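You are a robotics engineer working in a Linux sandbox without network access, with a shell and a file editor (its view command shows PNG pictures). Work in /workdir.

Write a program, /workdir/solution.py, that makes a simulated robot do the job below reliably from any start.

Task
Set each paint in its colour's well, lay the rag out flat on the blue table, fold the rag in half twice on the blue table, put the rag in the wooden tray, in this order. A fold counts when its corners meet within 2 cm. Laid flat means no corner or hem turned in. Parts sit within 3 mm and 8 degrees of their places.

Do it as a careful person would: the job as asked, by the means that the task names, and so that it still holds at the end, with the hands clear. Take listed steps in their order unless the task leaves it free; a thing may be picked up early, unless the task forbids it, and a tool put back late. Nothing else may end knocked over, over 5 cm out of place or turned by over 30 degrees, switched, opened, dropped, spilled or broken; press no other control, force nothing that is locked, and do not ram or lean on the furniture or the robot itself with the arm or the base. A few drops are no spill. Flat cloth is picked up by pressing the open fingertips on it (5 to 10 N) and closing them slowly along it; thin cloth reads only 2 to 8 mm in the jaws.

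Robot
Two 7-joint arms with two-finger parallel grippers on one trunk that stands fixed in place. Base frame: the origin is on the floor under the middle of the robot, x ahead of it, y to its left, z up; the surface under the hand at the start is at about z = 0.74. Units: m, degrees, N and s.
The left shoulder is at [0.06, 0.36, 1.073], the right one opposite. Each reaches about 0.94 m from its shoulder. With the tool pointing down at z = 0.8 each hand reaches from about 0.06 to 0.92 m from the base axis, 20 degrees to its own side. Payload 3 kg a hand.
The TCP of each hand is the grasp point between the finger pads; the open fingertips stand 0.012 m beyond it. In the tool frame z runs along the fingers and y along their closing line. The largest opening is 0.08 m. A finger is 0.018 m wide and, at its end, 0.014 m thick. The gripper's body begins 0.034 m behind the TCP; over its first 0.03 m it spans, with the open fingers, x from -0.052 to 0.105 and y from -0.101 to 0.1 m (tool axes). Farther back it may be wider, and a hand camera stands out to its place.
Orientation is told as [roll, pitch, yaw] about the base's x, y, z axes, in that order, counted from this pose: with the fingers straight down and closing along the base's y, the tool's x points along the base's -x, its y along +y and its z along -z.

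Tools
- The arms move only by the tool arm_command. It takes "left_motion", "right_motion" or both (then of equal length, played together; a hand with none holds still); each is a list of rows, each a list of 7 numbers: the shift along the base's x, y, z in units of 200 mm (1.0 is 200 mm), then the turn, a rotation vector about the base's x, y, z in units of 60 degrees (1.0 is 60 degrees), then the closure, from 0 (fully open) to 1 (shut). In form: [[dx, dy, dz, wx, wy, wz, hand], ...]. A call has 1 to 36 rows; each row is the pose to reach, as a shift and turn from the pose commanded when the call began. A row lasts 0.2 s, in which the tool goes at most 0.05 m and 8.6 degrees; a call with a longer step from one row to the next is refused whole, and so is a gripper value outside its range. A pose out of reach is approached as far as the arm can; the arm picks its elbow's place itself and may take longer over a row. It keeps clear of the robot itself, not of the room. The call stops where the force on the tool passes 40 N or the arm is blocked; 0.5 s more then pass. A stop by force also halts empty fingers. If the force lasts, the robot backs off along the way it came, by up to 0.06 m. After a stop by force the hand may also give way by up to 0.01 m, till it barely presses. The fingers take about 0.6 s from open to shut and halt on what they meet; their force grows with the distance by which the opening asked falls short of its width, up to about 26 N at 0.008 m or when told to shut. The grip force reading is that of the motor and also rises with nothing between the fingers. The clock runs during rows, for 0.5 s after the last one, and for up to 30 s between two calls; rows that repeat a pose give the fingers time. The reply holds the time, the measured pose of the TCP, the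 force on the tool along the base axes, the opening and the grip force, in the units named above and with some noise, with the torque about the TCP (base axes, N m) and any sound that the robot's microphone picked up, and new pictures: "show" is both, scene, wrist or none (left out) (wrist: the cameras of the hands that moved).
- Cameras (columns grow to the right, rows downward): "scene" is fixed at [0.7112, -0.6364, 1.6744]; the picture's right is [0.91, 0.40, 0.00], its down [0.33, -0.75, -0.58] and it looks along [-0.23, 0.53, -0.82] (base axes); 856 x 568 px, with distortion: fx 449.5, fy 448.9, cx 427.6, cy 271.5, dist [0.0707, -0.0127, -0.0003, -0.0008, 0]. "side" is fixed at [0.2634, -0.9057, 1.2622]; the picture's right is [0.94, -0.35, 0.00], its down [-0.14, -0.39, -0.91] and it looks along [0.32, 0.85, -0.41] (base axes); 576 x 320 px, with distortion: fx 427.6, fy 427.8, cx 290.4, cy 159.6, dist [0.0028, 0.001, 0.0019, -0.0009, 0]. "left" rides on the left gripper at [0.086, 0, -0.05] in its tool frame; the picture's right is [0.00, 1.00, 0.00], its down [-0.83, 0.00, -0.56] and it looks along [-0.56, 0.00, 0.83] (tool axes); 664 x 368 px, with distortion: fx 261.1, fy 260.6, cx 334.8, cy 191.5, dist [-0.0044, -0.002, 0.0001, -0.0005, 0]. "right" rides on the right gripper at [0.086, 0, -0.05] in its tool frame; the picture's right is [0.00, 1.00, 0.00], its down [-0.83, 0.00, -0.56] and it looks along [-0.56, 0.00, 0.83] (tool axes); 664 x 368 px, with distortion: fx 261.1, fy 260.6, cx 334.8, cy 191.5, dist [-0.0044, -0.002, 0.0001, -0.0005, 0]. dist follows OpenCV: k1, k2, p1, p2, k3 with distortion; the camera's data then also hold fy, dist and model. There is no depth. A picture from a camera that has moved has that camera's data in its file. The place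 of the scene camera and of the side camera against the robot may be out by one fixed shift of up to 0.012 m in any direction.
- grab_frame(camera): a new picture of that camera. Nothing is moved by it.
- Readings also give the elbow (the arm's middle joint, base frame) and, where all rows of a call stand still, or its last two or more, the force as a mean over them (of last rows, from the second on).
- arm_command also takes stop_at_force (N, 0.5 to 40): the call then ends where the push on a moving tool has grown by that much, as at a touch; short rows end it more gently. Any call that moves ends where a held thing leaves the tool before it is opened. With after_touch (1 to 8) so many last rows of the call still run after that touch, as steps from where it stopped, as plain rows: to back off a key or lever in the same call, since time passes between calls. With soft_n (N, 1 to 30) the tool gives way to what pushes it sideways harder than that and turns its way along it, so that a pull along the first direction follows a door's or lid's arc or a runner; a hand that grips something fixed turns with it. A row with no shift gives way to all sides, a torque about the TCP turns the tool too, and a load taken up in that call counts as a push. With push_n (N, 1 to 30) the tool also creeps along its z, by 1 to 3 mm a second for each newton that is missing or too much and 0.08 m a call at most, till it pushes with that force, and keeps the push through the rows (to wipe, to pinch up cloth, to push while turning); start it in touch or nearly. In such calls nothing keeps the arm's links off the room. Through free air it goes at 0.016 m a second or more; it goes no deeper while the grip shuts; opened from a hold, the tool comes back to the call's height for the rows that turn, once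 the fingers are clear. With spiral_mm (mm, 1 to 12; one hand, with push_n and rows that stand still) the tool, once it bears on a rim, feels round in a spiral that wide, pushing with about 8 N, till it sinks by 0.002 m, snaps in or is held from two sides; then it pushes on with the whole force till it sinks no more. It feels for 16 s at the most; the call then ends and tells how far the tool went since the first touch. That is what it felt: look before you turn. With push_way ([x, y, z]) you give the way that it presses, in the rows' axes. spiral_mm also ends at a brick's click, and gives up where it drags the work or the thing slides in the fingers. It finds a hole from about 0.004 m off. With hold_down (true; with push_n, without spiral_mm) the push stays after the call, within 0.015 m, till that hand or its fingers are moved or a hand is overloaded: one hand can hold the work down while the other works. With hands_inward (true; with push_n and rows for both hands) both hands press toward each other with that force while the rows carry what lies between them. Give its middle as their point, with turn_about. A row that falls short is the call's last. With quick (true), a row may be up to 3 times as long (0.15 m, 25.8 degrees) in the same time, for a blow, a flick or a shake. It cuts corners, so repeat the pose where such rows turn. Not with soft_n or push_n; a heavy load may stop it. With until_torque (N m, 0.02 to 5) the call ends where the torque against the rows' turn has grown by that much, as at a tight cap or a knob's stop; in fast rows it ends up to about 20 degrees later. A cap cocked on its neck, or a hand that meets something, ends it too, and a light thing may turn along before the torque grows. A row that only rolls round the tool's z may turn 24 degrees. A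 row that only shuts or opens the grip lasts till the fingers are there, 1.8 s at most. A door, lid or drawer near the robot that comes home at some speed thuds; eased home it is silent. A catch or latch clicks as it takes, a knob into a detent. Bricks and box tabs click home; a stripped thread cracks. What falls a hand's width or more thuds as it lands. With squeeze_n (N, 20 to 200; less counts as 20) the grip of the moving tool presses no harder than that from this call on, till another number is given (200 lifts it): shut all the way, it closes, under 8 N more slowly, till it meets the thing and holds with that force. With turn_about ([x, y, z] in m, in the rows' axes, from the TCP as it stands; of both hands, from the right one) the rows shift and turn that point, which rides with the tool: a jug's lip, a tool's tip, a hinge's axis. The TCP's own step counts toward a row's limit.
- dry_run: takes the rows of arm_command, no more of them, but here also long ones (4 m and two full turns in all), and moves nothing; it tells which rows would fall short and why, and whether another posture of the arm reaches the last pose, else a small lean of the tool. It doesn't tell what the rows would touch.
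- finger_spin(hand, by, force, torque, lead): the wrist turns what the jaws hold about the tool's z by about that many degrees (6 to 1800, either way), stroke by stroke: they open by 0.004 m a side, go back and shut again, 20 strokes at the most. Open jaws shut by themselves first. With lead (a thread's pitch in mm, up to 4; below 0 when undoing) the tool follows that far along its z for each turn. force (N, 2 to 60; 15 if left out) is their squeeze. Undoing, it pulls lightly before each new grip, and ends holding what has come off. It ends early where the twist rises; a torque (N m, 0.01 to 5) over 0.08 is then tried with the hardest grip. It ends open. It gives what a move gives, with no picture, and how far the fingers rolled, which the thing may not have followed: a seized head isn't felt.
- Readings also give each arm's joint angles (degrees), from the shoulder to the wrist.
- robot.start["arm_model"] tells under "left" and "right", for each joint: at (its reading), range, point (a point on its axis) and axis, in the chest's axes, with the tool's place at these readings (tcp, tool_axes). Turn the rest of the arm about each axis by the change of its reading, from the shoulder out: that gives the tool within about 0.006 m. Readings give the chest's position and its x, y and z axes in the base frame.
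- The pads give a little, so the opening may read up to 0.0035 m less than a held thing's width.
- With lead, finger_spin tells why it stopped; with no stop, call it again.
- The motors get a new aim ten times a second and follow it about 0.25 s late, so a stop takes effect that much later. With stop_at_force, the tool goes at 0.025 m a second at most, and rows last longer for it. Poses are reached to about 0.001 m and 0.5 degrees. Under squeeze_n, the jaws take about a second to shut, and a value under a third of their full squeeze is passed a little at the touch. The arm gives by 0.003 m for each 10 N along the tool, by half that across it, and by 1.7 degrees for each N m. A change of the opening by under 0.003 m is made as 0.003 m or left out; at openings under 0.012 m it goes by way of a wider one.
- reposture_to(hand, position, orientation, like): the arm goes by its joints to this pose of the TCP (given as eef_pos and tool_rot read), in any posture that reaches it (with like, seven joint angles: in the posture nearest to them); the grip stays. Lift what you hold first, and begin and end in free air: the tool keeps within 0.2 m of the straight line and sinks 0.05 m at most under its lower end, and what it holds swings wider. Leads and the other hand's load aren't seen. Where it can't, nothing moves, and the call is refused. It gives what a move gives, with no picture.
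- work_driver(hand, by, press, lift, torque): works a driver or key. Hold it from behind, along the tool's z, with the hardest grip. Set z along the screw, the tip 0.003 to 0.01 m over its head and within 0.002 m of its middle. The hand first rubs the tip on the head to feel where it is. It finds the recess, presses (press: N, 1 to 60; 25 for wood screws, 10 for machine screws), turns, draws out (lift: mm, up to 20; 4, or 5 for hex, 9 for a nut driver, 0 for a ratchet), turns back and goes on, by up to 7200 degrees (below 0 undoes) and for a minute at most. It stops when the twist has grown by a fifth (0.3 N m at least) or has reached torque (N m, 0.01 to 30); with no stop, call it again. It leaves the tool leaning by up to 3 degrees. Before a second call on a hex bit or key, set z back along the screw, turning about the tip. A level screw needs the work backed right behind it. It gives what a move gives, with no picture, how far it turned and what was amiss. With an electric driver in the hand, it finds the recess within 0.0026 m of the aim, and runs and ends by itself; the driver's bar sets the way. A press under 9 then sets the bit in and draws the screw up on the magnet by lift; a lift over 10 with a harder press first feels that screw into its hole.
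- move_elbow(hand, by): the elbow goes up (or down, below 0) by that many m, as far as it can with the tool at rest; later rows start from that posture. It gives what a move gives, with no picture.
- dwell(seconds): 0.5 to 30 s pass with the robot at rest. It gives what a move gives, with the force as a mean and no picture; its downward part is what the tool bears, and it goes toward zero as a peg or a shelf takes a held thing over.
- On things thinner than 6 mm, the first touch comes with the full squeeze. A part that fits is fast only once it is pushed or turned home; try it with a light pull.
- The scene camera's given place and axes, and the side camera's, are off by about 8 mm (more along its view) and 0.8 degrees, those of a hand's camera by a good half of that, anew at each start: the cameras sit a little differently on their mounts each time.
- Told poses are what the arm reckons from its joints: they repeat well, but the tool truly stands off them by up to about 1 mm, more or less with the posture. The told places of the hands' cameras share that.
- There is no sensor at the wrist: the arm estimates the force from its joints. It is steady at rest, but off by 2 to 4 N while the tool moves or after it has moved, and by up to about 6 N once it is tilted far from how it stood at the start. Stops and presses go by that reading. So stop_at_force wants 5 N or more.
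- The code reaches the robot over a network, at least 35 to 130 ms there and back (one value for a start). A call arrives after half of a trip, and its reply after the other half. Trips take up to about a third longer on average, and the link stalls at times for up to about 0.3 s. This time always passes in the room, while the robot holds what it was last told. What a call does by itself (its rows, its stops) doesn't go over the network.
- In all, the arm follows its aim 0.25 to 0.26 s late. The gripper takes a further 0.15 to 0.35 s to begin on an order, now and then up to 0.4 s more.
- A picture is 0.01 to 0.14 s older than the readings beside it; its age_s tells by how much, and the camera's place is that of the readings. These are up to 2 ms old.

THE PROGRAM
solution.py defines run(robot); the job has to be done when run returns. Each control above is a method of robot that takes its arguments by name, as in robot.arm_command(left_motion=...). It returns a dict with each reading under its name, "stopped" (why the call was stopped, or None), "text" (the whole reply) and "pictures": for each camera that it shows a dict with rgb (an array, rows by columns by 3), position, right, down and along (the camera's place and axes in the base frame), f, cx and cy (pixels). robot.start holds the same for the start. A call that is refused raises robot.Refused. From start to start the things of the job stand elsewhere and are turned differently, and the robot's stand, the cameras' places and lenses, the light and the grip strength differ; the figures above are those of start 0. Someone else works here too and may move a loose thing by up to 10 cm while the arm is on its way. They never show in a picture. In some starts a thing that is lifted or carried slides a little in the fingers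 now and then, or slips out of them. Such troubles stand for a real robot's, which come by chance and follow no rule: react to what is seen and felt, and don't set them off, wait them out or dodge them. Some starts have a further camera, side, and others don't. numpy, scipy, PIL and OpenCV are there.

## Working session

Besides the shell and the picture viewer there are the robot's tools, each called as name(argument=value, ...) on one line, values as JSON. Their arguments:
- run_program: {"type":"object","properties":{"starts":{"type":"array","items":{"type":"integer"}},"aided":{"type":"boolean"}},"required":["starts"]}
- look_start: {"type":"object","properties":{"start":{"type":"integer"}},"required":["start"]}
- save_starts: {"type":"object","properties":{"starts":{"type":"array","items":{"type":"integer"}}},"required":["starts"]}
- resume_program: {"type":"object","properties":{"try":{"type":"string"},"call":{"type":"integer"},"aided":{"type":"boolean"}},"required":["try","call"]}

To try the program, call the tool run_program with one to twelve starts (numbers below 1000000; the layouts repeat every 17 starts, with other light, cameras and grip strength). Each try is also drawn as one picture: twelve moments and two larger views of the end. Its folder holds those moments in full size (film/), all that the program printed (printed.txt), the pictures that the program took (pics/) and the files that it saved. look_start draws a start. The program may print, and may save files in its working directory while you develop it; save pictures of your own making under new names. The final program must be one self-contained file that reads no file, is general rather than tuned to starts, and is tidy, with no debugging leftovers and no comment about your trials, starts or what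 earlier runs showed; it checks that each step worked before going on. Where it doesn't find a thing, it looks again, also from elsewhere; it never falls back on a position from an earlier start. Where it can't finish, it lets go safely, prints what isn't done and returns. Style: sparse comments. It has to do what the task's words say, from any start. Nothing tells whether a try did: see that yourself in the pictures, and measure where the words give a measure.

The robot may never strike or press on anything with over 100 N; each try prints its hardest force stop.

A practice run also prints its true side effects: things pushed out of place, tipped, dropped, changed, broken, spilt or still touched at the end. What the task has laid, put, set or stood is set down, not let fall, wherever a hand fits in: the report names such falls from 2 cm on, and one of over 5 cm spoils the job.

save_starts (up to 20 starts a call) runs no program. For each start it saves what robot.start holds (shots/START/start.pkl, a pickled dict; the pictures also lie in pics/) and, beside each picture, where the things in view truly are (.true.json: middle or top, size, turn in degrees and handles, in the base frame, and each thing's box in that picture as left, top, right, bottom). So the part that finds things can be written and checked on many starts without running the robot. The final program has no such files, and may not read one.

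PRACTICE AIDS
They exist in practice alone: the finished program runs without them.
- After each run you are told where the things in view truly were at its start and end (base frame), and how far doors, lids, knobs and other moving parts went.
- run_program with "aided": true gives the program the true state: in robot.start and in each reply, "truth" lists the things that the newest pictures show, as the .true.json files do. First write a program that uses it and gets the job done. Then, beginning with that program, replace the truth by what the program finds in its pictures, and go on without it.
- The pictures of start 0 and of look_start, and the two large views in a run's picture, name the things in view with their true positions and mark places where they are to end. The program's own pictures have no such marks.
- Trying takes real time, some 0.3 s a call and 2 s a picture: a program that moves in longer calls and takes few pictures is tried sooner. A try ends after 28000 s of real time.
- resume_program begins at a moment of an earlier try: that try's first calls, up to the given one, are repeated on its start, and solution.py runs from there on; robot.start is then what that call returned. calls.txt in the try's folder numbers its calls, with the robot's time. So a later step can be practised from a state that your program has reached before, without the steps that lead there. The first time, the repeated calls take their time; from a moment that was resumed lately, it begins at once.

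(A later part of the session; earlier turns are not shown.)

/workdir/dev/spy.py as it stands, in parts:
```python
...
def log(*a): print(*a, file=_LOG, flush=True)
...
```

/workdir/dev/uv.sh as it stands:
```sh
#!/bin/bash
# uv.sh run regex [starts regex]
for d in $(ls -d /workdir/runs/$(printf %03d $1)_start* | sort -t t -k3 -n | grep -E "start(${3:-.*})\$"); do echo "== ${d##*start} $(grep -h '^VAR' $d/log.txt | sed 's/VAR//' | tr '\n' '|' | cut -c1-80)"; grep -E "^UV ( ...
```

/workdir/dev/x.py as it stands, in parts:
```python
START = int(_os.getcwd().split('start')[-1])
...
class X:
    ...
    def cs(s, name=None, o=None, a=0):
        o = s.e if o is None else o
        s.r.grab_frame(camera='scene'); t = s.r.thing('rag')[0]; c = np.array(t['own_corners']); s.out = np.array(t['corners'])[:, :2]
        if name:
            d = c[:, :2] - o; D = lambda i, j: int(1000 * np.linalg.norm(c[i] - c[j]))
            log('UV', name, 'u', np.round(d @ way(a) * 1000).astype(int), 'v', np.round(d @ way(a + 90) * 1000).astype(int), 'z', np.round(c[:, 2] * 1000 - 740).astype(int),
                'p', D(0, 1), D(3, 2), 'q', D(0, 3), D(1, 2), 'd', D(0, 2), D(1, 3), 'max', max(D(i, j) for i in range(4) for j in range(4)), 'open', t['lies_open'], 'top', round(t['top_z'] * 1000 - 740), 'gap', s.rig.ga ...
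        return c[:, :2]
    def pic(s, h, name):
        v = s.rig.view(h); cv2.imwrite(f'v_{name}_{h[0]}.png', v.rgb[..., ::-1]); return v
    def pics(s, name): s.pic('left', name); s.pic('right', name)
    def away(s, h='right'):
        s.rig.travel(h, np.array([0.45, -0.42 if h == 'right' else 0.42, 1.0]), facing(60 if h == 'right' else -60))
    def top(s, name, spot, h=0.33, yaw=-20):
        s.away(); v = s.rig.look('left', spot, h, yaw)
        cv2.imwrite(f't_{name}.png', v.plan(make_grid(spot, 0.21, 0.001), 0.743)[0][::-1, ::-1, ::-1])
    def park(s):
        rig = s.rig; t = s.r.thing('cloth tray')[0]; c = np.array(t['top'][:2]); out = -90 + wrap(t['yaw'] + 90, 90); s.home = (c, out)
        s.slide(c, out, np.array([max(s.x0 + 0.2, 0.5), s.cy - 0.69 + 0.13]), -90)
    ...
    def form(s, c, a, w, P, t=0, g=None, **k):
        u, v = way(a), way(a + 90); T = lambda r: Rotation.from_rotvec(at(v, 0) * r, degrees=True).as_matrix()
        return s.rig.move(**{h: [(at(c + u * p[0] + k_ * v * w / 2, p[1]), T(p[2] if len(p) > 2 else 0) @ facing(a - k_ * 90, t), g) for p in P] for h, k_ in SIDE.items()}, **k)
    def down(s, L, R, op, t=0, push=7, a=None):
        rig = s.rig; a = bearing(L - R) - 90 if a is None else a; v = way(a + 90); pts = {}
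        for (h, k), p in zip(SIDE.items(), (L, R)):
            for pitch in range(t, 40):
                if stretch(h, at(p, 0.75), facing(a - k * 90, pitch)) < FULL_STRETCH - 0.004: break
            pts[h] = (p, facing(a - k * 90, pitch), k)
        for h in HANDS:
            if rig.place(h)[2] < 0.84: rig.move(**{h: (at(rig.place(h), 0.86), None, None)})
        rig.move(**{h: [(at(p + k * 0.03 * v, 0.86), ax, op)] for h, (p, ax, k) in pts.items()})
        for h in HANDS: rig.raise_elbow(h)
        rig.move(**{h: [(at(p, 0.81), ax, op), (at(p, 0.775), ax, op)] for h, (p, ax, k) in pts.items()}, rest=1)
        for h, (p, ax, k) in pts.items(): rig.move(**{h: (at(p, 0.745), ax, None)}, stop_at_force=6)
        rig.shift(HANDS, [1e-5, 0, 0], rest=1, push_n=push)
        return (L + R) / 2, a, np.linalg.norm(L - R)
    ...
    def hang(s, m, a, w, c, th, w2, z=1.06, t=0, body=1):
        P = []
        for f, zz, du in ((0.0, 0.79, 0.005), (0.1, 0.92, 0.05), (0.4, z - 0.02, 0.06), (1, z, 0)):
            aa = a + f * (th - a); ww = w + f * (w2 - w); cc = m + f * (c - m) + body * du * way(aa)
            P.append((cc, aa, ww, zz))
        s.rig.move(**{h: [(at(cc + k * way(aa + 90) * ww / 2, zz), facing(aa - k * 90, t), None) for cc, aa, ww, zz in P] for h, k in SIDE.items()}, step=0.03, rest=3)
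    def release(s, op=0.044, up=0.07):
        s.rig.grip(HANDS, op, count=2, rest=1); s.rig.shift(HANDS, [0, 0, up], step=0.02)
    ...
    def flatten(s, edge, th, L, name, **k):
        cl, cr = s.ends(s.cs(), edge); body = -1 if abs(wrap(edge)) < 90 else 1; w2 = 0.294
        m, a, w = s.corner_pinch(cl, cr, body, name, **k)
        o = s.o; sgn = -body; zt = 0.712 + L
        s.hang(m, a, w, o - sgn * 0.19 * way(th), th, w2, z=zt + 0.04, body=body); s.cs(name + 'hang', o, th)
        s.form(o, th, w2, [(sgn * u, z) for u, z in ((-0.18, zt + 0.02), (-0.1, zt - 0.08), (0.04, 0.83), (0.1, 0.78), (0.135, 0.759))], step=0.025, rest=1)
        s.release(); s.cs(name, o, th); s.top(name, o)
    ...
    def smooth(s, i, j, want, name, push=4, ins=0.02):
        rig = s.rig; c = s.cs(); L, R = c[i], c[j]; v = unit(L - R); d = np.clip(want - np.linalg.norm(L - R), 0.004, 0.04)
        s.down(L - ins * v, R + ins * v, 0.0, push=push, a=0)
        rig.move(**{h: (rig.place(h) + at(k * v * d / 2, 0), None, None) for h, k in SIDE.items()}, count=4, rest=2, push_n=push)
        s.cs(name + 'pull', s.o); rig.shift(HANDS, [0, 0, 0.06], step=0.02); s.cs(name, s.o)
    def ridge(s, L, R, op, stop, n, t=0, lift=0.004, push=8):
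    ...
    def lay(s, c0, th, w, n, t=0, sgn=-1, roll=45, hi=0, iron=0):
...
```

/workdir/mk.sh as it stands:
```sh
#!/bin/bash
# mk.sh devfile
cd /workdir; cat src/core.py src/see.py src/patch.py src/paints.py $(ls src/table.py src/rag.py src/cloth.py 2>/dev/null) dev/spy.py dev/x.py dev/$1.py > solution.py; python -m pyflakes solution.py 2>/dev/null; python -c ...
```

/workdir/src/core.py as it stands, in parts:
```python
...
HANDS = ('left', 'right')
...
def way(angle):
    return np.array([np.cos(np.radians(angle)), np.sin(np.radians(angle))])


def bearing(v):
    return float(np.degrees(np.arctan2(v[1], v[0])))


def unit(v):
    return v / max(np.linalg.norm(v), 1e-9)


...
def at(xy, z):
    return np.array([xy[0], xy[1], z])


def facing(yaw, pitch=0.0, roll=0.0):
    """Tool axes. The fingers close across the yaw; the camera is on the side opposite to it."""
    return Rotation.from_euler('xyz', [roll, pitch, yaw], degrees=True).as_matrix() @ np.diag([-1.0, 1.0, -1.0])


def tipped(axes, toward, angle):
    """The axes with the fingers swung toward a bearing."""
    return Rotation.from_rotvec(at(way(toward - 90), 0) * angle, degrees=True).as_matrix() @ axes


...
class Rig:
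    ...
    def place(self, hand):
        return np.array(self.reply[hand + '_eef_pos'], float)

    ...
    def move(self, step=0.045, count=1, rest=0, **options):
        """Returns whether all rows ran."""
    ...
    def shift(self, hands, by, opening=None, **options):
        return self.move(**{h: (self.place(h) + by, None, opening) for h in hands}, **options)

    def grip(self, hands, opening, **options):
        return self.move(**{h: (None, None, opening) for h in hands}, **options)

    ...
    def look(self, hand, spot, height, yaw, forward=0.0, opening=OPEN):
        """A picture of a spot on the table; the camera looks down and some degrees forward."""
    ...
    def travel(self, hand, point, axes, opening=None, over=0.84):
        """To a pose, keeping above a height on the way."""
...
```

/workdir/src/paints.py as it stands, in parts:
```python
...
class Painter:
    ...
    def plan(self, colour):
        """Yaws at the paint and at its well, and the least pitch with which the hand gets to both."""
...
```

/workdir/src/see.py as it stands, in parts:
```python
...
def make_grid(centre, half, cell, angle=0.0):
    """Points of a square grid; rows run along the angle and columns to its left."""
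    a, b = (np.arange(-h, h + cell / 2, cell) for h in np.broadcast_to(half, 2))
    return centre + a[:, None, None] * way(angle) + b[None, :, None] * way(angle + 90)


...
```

View /workdir/dev/a.png

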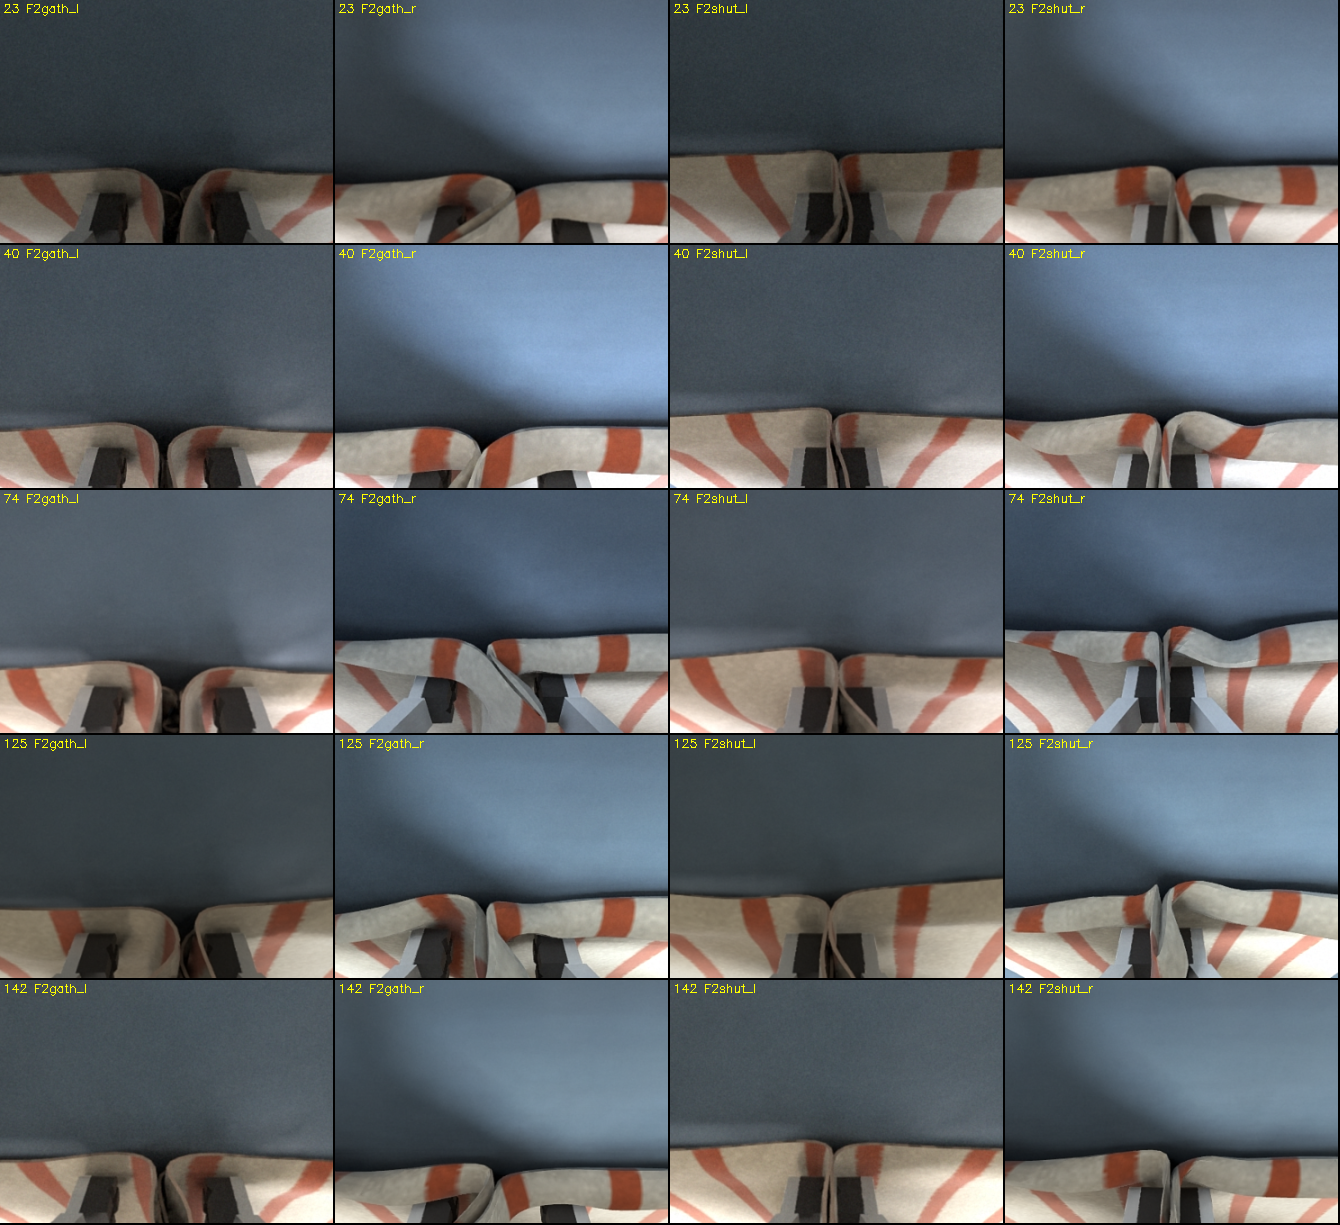

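```bash
cd /workdir; tail -12 runs/041_start6/solution.py; dev/uv.sh 41 'F1|F1iron|F2shut|F2hang|F2' | cut -c1-150; tail -12 runs/042_start6/solution.py;  dev/uv.sh 42 'F1|F1iron|F2shut|F2hang|F2' | cut -c1-150
```

```text
    x.flatten(0, 0, 0.32, 'A')
    x.smooth(3, 1, 0.454, 'S1'); x.smooth(0, 2, 0.452, 'S2')
    c = x.cs(); L, R = (c[0] + c[3]) / 2, (c[1] + c[2]) / 2; v = unit(L - R)
    op, stop, lift = [(0.068, 0.013, 0), (0.058, 0.024, 0.002)][k % 2]
    hi, iron = [(0, 0), (0, 2), (1, 0)][k % 3]; log('VAR', op, hi, iron)
    w = x.ridge(L - 0.016 * v, R + 0.016 * v, op, stop, 'F1', lift=lift)
    c = x.lay(x.o + [0, 0.03], 45, w, 'F1', roll=40, hi=hi, iron=iron)
    i = np.argsort(c @ way(-45)); S = c.mean(0); u = unit(c[i[2:]].sum(0) - c[i[:2]].sum(0)); v = way(bearing(u) + 90)
    W = np.sort((x.out - S) @ v)[:2].mean(); h = min(((c[0] + c[1]) / 2 - S) @ v, ((c[2] + c[3]) / 2 - S) @ v)
    op, stop, lift = [(0.06, 0.034, 0.007), (0.052, 0.026, 0.004), (0.052, 0.024, 0)][k // 4]; log('VAR', op, stop, lift, W, h)
    w = x.ridge(S + (h - 0.014) * v, S + (W + 0.02) * v, op, stop, 'F2', t=-12, lift=lift)
    x.lay(x.o, 0, w, 'F2', t=-12, roll=55)
== 6  0.068 0 0| 0.06 0.034 0.007 -0.14747916871754074 -0.0012161402020215114|
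F1 u [69 54 55 71] v [156 -163 -165 146] z [3 1 2 1] max 322 top 21 gap 256 262
F2shut u [-144 143 145 -135] v [72 67 69 74] z [1 1 2 1] max 289 top 27 gap 042 029
F2hang u [145 152 160 146] v [72 58 67 70] z [28 29 40 37] max 19 top 187 gap 038 029
 TEXT left row 5 (row 5: joint 6 at its end (1 is at the shoulder); short by 0.017 m and 0.0 degrees)
F2 u [123 125 126 107] v [76 62 71 76] z [1 2 6 5] max 23 top 72 gap 259 259
== 23  0.058 0 2| 0.06 0.034 0.007 -0.15558412372604158 -0.003196217350069217|
F1 u [76 78 72 74] v [162 -157 -161 153] z [4 1 2 4] max 323 top 17 gap 264 265
F1iron u [75 78 70 70] v [163 -157 -159 152] z [5 1 3 4] max 321 top 17 gap 0.0 0.0
F2shut u [-144 142 144 -136] v [82 73 66 73] z [4 1 2 4] max 288 top 27 gap 034 022
F2hang u [137 156 166 139] v [78 58 63 69] z [27 26 40 37] max 35 top 186 gap 033 022
 TEXT left row 4 (row 4: joint 6 at its end (1 is at the shoulder); short by 0.004 m and 0.0 degrees)
F2 u [143 143 146 121] v [78 61 64 76] z [1 2 2 3] max 27 top 60 gap 263 262
== 40  0.068 1 0| 0.06 0.034 0.007 -0.14938833894344494 -0.015397652020506945|
F1 u [34 50 54 90] v [163 -155 -179 136] z [6 1 1 1] max 342 top 20 gap 0.026 0.026
F2shut u [-154 124 144 -105] v [47 80 91 112] z [6 1 1 1] max 301 top 32 gap 039 036
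F2hang u [154 167 171 165] v [52 76 95 73] z [22 57 46 52] max 52 top 190 gap 034 034
 TEXT left row 6 (row 6: joint 6 at its end (1 is at the shoulder); short by 0.013 m and 0.0 degrees)
F2 u [119 118 140 92] v [41 62 95 84] z [1 1 1 1] max 57 top 55 gap 265 255
== 57  0.058 0 0| 0.06 0.034 0.007 -0.15558242142479461 -0.0021354727911089594|
F1 u [76 78 73 73] v [162 -156 -162 155] z [6 1 2 5] max 323 top 17 gap 264 264
F2shut u [-140 143 145 -138] v [86 75 70 78] z [6 1 2 5] max 286 top 28 gap 031 019
F2hang u [141 168 173 143] v [86 59 65 78] z [29 27 40 35] max 39 top 186 gap 028 019
 TEXT left row 4 (row 4: joint 6 at its end (1 is at the shoulder); short by 0.009 m and 0.0 degrees)
F2 u [131 151 179 112] v [85 59 58 80] z [1 1 5 1] max 70 top 32 gap 0.026 0.026
== 74  0.068 0 2| 0.052 0.026 0.004 -0.15390154085535618 -0.011736294484170219|
F1 u [43 47 54 82] v [162 -155 -171 146] z [6 1 1 1] max 333 top 19 gap 257 262
F1iron u [42 33 45 74] v [158 -163 -177 142] z [6 1 1 1] max 334 top 16 gap 0.0 0.0
F2shut u [-148 139 147 -130] v [69 69 85 99] z [5 1 1 1] max 295 top 36 gap 108 031
F2hang u [142 163 154 148] v [-42 -43 74 66] z [1 1 30 36] max 120 top 190 gap 075 029
 TEXT left row 5 (row 5: joint 6 at its end (1 is at the shoulder); short by 0.018 m and 0.0 degrees)
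F2 u [136 156 101 99] v [-55 -44 79 89] z [1 1 1 2] max 148 top 60 gap 255 0.026
== 91  0.058 1 0| 0.052 0.026 0.004 -0.15861472473342528 -0.0002001185212653423|
F1 u [73 78 75 76] v [163 -156 -161 156] z [1 1 2 9] max 324 top 16 gap 255 264
F2shut u [-152 145 143 -142] v [76 83 86 77] z [1 1 2 9] max 297 top 27 gap 024 0.0
F2hang u [11 163 164 162] v [202 -12 109 82] z [1 1 54 39] max 262 top 188 gap 026 0.0
 TEXT left row 5 (row 5: joint 6 at its end (1 is at the shoulder); short by 0.007 m and 0.0 degrees)
F2 u [7 162 128 135] v [203 -12 102 74] z [1 1 1 1] max 265 top 52 gap 255 0.026
== 108  0.068 0 0| 0.052 0.026 0.004 -0.14886815737876974 -0.01614122776950629|
F1 u [23 52 59 81] v [170 -151 -172 147] z [6 1 1 1] max 343 top 19 gap 259 257
F2shut u [-157 121 141 -127] v [46 83 95 107] z [6 1 1 1] max 301 top 27 gap 032 088
F2hang u [147 159 167 167] v [39 69 81 83] z [14 52 44 41] max 55 top 194 gap 032 031
 TEXT left row 6 (row 6: joint 6 at its end (1 is at the shoulder); short by 0.017 m and 0.0 degrees)
F2 u [162 131 146 125] v [31 67 80 89] z [1 1 1 2] max 68 top 32 gap 263 259
== 125  0.058 0 2| 0.052 0.026 0.004 -0.15591704525163372 -0.0031819805153394075|
F1 u [78 78 74 76] v [161 -158 -162 156] z [4 1 2 5] max 323 top 17 gap 261 265
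F1iron u [78 78 71 72] v [161 -158 -161 156] z [4 1 2 5] max 321 top 17 gap 0.0 0.0
F2shut u [-151 143 145 -143] v [70 74 67 62] z [4 1 3 4] max 296 top 24 gap 031 113
F2hang u [129 139 152 136] v [69 65 68 62] z [17 34 48 35] max 38 top 190 gap 023 105
 TEXT left row 4 (row 4: joint 6 at its end (1 is at the shoulder); short by 0.004 m and 0.0 degrees)
 TEXT right row 4 (row 4: joint 6 at its end (1 is at the shoulder); short by 0.004 m and 0.0 degrees)
F2 u [134 152 155 103] v [68 52 57 58] z [1 15 20 1] max 55 top 68 gap 265 257
== 142  0.068 1 0| 0.052 0.024 0 -0.14919842726822252 -0.015149989069503211|
F1 u [37 50 58 89] v [161 -156 -178 140] z [7 1 1 4] max 339 top 16 gap 258 262
F2shut u [-154 131 152 -129] v [48 74 86 102] z [7 1 1 4] max 308 top 37 gap 116 071
F2hang u [130 151 160 155] v [-34 -34 74 89] z [1 1 34 44] max 132 top 192 gap 109 024
 TEXT left row 5 (row 5: joint 6 at its end (1 is at the shoulder); short by 0.01 m and 0.0 degrees)
F2 u [124 148 107 97] v [-19 -35 84 84] z [5 1 9 1] max 129 top 97 gap 258 265
== 159  0.058 0 0| 0.052 0.024 0 -0.15520993847044717 -0.0017677669529663701|
F1 u [77 78 74 75] v [163 -155 -160 150] z [7 1 2 9] max 323 top 17 gap 265 265
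F2shut u [-145 138 141 -129] v [67 74 72 69] z [6 1 3 8] max 286 top 23 gap 022 0.004
F2hang u [111 162 158 137] v [-21 6 69 63] z [1 1 43 40] max 109 top 190 gap 022 037
 TEXT left row 4 (row 4: joint 6 at its end (1 is at the shoulder); short by 0.008 m and 0.0 degrees)
F2 u [97 170 139 72] v [-27 9 90 67] z [4 1 1 1] max 124 top 58 gap 262 257
== 176  0.068 0 2| 0.052 0.024 0 -0.14914699547304908 -0.007540610683280346|
F1 u [47 51 52 78] v [165 -154 -163 155] z [6 1 2 1] max 328 top 25 gap 258 0.026
F1iron u [46 52 54 74] v [165 -153 -164 154] z [6 1 1 1] max 328 top 19 gap 0.0 0.0
F2shut u [-141 138 144 -115] v [65 73 80 92] z [6 1 1 1] max 285 top 24 gap 037 074
F2hang u [142 161 163 135] v [64 62 66 82] z [34 38 43 49] max 34 top 191 gap 035 039
 TEXT left row 6 (row 6: joint 6 at its end (1 is at the shoulder); short by 0.018 m and 0.0 degrees)
F2 u [116 120 134 77] v [58 54 72 94] z [1 1 4 1] max 61 top 65 gap 255 258
== 193  0.058 1 0| 0.052 0.024 0 -0.15738151204954637 -0.0003786243273044224|
F1 u [69 76 71 72] v [162 -156 -163 157] z [4 1 3 3] max 324 top 16 gap 255 255
F2shut u [-149 136 139 -138] v [70 81 79 70] z [5 1 2 4] max 288 top 29 gap 047 057
F2hang u [119 177 155 151] v [-114 -56 65 53] z [4 1 42 34] max 186 top 186 gap 023 023
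 TEXT left row 5 (row 5: joint 6 at its end (1 is at the shoulder); short by 0.008 m and 0.0 degrees)
F2 u [112 179 118 95] v [-132 -57 70 55] z [4 1 1 1] max 202 top 91 gap 264 263
    x.smooth(0, 2, 0.448, 'S1'); x.smooth(3, 1, 0.455, 'S2')
    c = x.cs(); L, R = (c[0] + c[3]) / 2, (c[1] + c[2]) / 2; v = unit(L - R)
    w = x.ridge(L - 0.016 * v, R + 0.016 * v, 0.058, 0.024, 'F1', lift=0.002)
    c0 = x.o + [0, 0.03]; c = x.lay(c0, 45, w, 'F1', roll=25)
    if k // 4 == 1:
        for ww, t in ((w, 0), (0.2, 0), (0.11, -12)): x.press(c0, 45, ww, -1, t)
        c = x.cs('F1iron', c0, 45)
    H, W, v = x.strip(c)
    st = [[(0.06, 0.036, 0.004)], [(0.07, 0.04, 0.004)], [(0.08, 0.036, 0.004)], [(0.06, 0.036, 0.004), (0.072, 0.036, 0.004)]][k % 4]; log('VAR', k // 4, st)
    w = x.ridge2(H - 0.014 * v, W + [0.02, 0.02, 0.03][k // 4] * v, st, 'F2')
    x.lay(x.o, 0, w, 'F2', t=-12, roll=15)
    x.press(x.o, 0, w, -1, -12); x.cs('F2iron', x.o, 0); x.top('F2iron', x.o, 0.28)
== 6  0 [(0.06, 0.036, 0.004)]|
F1 u [70 77 76 69] v [165 -153 -155 156] z [6 1 2 5] max 319 top 16 gap 256 266
F2shut u [-144 144 146 -135] v [75 67 66 68] z [7 1 2 5] max 289 top 29 gap 045 026
F2hang u [135 146 151 141] v [79 71 62 70] z [24 23 29 37] max 23 top 189 gap 042 026
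F2 u [75 79 82 57] v [77 71 70 72] z [5 5 11 7] max 25 top 31 gap 262 256
== 23  0 [(0.07, 0.04, 0.004)]|
F1 u [73 76 74 75] v [161 -157 -160 157] z [5 1 3 5] max 320 top 16 gap 265 265
F2shut u [-141 126 129 -125] v [69 78 78 77] z [7 1 3 1] max 269 top 36 gap 037 044
F2hang u [135 145 149 144] v [58 81 76 62] z [19 48 51 40] max 39 top 199 gap 037 035
F2 u [80 59 65 56] v [46 75 77 58] z [1 1 2 3] max 35 top 31 gap 257 255
== 40  0 [(0.08, 0.036, 0.004)]|
F1 u [71 76 74 74] v [161 -156 -159 158] z [7 1 3 10] max 320 top 17 gap 265 265
F2shut u [-143 127 129 -125] v [53 71 70 66] z [6 1 3 10] max 272 top 37 gap 039 039
F2hang u [133 142 151 129] v [45 69 74 63] z [18 46 50 42] max 46 top 199 gap 039 036
F2 u [87 61 60 53] v [45 72 77 63] z [1 1 2 1] max 41 top 31 gap 257 257
== 57  0 [(0.06, 0.036, 0.004), (0.072, 0.036, 0.004)]|
F1 u [73 76 77 75] v [162 -157 -159 158] z [5 1 2 5] max 321 top 16 gap 264 264
F2shut u [-143 145 145 -139] v [61 66 66 62] z [6 1 2 5] max 288 top 30 gap 034 034
F2shut u [-119 123 119 -111] v [49 57 64 58] z [6 1 1 2] max 242 top 45 gap 056 043
F2hang u [126 145 147 132] v [56 60 65 56] z [46 49 53 58] max 23 top 208 gap 0.004 0.004
F2 u [50 53 57 14] v [55 62 69 60] z [1 2 1 1] max 43 top 45 gap 0.026 0.026
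== 74  1 [(0.06, 0.036, 0.004)]|
F1 u [52 75 74 93] v [168 -147 -166 147] z [8 1 2 1] max 334 top 16 gap 264 264
F1iron u [45 71 71 85] v [169 -143 -163 150] z [7 1 2 1] max 332 top 16 gap 0.0 0.0
F2shut u [-156 129 150 -127] v [40 78 78 91] z [7 1 1 1] max 308 top 31 gap 114 037
F2hang u [108 122 137 135] v [-31 9 82 89] z [1 1 30 56] max 134 top 193 gap 022 035
F2 u [91 111 66 17] v [-17 12 96 102] z [1 1 1 9] max 140 top 40 gap 264 257
== 91  1 [(0.07, 0.04, 0.004)]|
F1 u [70 73 76 71] v [162 -155 -154 158] z [8 1 1 16] max 316 top 18 gap 265 265
F1iron u [69 69 73 74] v [162 -156 -156 156] z [8 1 1 16] max 318 top 16 gap 0.0 0.0
F2shut u [-142 143 126 -121] v [70 68 85 85] z [8 1 1 15] max 285 top 35 gap 036 032
F2hang u [127 140 158 121] v [77 67 87 80] z [29 25 46 52] max 38 top 200 gap 036 032
F2 u [67 75 61 19] v [79 72 91 90] z [1 2 1 1] max 58 top 26 gap 257 262
== 108  1 [(0.08, 0.036, 0.004)]|
F1 u [69 74 75 74] v [161 -156 -160 158] z [5 1 2 4] max 321 top 16 gap 265 265
F1iron u [67 68 66 73] v [162 -156 -161 159] z [5 1 2 3] max 323 top 16 gap 0.0 0.0
F2shut u [-146 127 131 -126] v [65 75 75 85] z [7 1 3 1] max 277 top 38 gap 038 038
F2hang u [130 149 154 118] v [56 73 75 70] z [13 46 47 46] max 45 top 202 gap 038 038
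F2 u [85 55 58 36] v [59 72 76 71] z [1 1 1 2] max 50 top 28 gap 257 257
== 125  1 [(0.06, 0.036, 0.004), (0.072, 0.036, 0.004)]|
F1 u [52 74 72 93] v [175 -141 -170 147] z [5 1 1 1] max 345 top 17 gap 265 265
F1iron u [50 67 64 91] v [177 -139 -169 147] z [5 1 1 1] max 346 top 17 gap 0.0 0.0
F2shut u [-159 123 146 -125] v [49 86 87 91] z [5 1 2 1] max 307 top 27 gap 031 082
F2shut u [-140 110 132 -111] v [34 74 71 81] z [4 1 1 1] max 274 top 47 gap 051 047
F2hang u [139 147 154 143] v [38 73 74 77] z [27 62 43 61] max 51 top 209 gap 039 039
F2 u [71 41 60 21] v [43 78 83 88] z [1 1 1 1] max 67 top 27 gap 257 257
== 142  2 [(0.06, 0.036, 0.004)]|
F1 u [73 75 75 71] v [163 -156 -158 152] z [1 1 3 15] max 321 top 16 gap 255 255
F2shut u [-152 128 127 -112] v [63 80 83 72] z [1 1 1 16] max 280 top 32 gap 041 112
F2hang u [138 137 138 109] v [44 59 64 47] z [4 38 44 44] max 49 top 197 gap 037 116
F2 u [99 68 67 51] v [46 72 80 72] z [1 1 1 2] max 54 top 35 gap 255 265
== 159  2 [(0.07, 0.04, 0.004)]|
F1 u [71 76 74 74] v [161 -155 -158 156] z [8 1 3 10] max 319 top 16 gap 255 265
F2shut u [-145 123 126 -125] v [64 77 73 73] z [7 1 2 10] max 270 top 38 gap 037 032
F2hang u [125 145 157 131] v [43 74 67 70] z [11 46 46 45] max 53 top 200 gap 035 0.003
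F2 u [93 60 63 41] v [38 76 74 72] z [1 1 4 1] max 62 top 33 gap 255 0.026
== 176  2 [(0.08, 0.036, 0.004)]|
F1 u [66 14 73 74] v [155 -146 -161 158] z [3 1 1 1] max 318 top 19 gap 265 255
F2shut u [-147 143 142 -149] v [58 57 83 65] z [4 1 1 1] max 291 top 29 gap 023 113
F2hang u [131 135 147 131] v [62 45 68 61] z [14 17 24 19] max 26 top 189 gap 023 108
F2 u [84 85 83 69] v [64 53 78 68] z [1 2 1 4] max 25 top 26 gap 262 0.026
== 193  2 [(0.06, 0.036, 0.004), (0.072, 0.036, 0.004)]|
F1 u [72 76 74 74] v [161 -158 -160 158] z [4 1 2 4] max 321 top 16 gap 264 255
F2shut u [-145 144 145 -141] v [65 65 63 63] z [4 1 2 5] max 289 top 27 gap 046 029
F2shut u [-125 128 128 -121] v [65 47 43 64] z [4 1 2 5] max 254 top 48 gap 055 039
F2hang u [136 140 147 137] v [59 50 49 55] z [38 40 43 48] max 15 top 209 gap 049 036
F2 u [62 65 65 32] v [58 54 54 61] z [1 2 4 1] max 33 top 38 gap 259 256
```

```bash
cd /workdir
python - <<'E'
s=open('dev/x.py').read()
s=s.replace("def down(s, L, R, op, t=0, push=7, a=None):","def down(s, L, R, op, t=0, push=7, a=None, roll=0):")
s=s.replace("pts[h] = (p, facing(a - k * 90, pitch), k)","pts[h] = (p, Rotation.from_rotvec(at(v, 0) * roll, degrees=True).as_matrix() @ facing(a - k * 90, pitch), k)")
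s+='''    def endpinch(s, c, a0, op, ins, roll, sweep, stop=0.013, n='E', hem_in=0.014, fold_in=0.026):
        rig = s.rig; i = np.argsort(c @ way(a0)); u = unit(c[i[2:]].sum(0) - c[i[:2]].sum(0)); a = bearing(u); v = way(a + 90); s.A, s.B = i[:2], i[2:]
        E = c[s.A].mean(0); s.hem = -np.sign((s.out.mean(0) - E) @ v); across = -s.hem * v
        W = np.sort((s.out - E) @ across)[2:].mean(); h = ((c[s.A] - E) @ across).max(); u0 = ((c[s.A] - E) @ u).min()
        H, F = E + (h + hem_in) * across + (u0 + ins) * u, E + (W - fold_in) * across + ins * u
        H = E + (h + hem_in) * across + (u0 / 2 + ins) * u; F = H + (W - fold_in - h - hem_in) * across; s.hem_in = hem_in + h
        L, R = (H, F) if s.hem > 0 else (F, H)
        m, a, w = s.down(L, R, op, -12, 7, roll=-roll); s.cs(n + 'down', m, a); s.pics(n + '0'); d = sweep * (op - stop) / 2 * u
        rig.shift(HANDS, at(d + 1e-5, 0), stop, count=6, push_n=7); s.pics(n + 'g')
        rig.grip(HANDS, 0, rest=1, push_n=7, squeeze_n=26); s.cs(n + 'shut', m, a); s.pics(n + '1')
        return m + d, a, w
    def zlay2(s, m, a, w, e, th, n='F2', t=-12, off=0.02):
        s.hang(m, a, w, e - 0.06 * way(th), th, w, z=1.07, t=t); s.cs(n + 'hang', e, th)
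        s.form(e, th, w, [(-0.04, 1.031), (0.03, 1.018), (0.085, 0.985), (0.14, 0.935), (0.18, 0.892)], t, step=0.02, rest=1)
        c = s.cs(n + 'half', e, th); s.pics(n + 'half')
        e2 = c[s.B].mean(0) - s.hem * (w / 2 + s.hem_in) * way(th + 90)
        s.form(e2, th, w, [(0.13, 0.875), (0.085, 0.84), (0.05, 0.80), (off + 0.01, 0.778)], t, step=0.02, rest=1)
        c = s.cs(n + 'near', e2, th); s.pics(n + 'near')
        e2 = c[s.B].mean(0) - s.hem * (w / 2 + s.hem_in) * way(th + 90)
        s.form(e2, th, w, [(off, 0.764)], t, step=0.02, rest=1); s.cs(n + 'down', e2, th)
        s.release(); c = s.cs(n, e2, th); s.top(n, e2 + 0.08 * way(th), 0.28); return c
    def tow(s, p, yaw, op, roll, sweep, lead, tail, n='T', h='right', z=0.80):
        """pinch at p, closing across yaw; lead: bearing in which it is towed"""
        rig = s.rig; s.away('left'); ax = tipped(facing(yaw), lead + 180, roll)
        rig.travel(h, at(p, 0.775), ax, op); rig.move(**{h: (at(p, 0.745), None, None)}, stop_at_force=6); rig.shift([h], [1e-5, 0, 0], rest=1, push_n=6); s.pic(h, n + '0')
        rig.shift([h], at(-sweep * (op - 0.016) / 2 * way(lead) + 1e-5, 0), 0.016, count=8, push_n=6); s.pic(h, n + 'g')
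        rig.grip([h], 0, rest=1, push_n=6, squeeze_n=26); s.cs(n + 'shut', p, lead); s.pic(h, n + '1')
        return rig.place(h)[:2]
'''
open('dev/x.py','w').write(s)
E
cat > dev/q6.py <<'E'

def run(robot):
    x = X(robot); rig = x.rig; k = START // 17 % 12
    x.away('left'); x.park(); T = np.array([max(x.x0 + 0.2, 0.5), x.cy - 0.56])
    x.flatten(0, 0, 0.32, 'A')
    x.smooth(3, 1, 0.456, 'S1'); x.smooth(0, 2, 0.450, 'S2')
    c = x.cs(); L, R = (c[0] + c[3]) / 2, (c[1] + c[2]) / 2; v = unit(L - R)
    w = x.ridge(L - 0.016 * v, R + 0.016 * v, 0.058, 0.024, 'F1', lift=0.002)
    c = x.lay(x.o, -45, w, 'F1', roll=25)
    op, ins, roll, sweep = [(0.046, 0.018, 0, 0), (0.046, 0.018, 3, 0), (0.046, 0.018, 3, 1), (0.052, 0.018, 3, 1)][k % 4]; log('VAR', op, ins, roll, sweep, 'T', k // 4)
    m, a, w = x.endpinch(c, 45, op, ins, roll, sweep)
    c = x.zlay2(m, a, w, x.o - [0.06, 0], 0)
    C = c.mean(0)
    if k // 4 == 0:
        lead, end = -135, T + [-0.07, -0.07]; p = C + 0.022 * way(45); yaw = lead + 180
        p = x.tow(p, yaw, 0.08, 0, 0, lead)
        path = [(at(p + 0.02 * way(lead), 0.785), facing(yaw), None), (at(p + [-0.01, -0.08], 0.80), facing(yaw + 45), None), (at(T + [0.1, 0.17], 0.81), facing(yaw + 35), None), (at(T + [0.05, 0.06], 0.815), facing(yaw + 10), None), (at(end + 0.02, 0.80), facing(yaw), None), (at(end, 0.767), facing(yaw), None)]
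    else:
        lead = -90; side = [0.08, 0.04][k // 4 - 1]; p = np.array([C[0] + side, c[:, 1].min() + 0.019]); end = T + [side - 0.08, -0.07]; yaw = 0
        p = x.tow(p, yaw, 0.05, 6, 1, lead)
        path = [(at(p + 0.02 * way(lead), 0.785), facing(yaw), None), (at(end + [0, 0.24], 0.81), None, None), (at(end + [0, 0.1], 0.815), None, None), (at(end + [0, 0.02], 0.80), None, None), (at(end, 0.767), None, None)]
    rig.move(right=path[:3], step=0.02); x.cs('Tmid', T, 0); rig.move(right=path[3:], step=0.02, rest=1); x.cs('Tin', T, 0)
    rig.grip(['right'], 0.05, count=3, rest=1); rig.shift(['right'], [0, 0, 0.08], step=0.02); x.cs('T', T, 0)
    v = rig.look('right', T, 0.3, 20); cv2.imwrite('t_T.png', v.plan(make_grid(T, 0.21, 0.001), 0.748)[0][::-1, ::-1, ::-1])
E
./mk.sh q6
```

```text
(no output)
```

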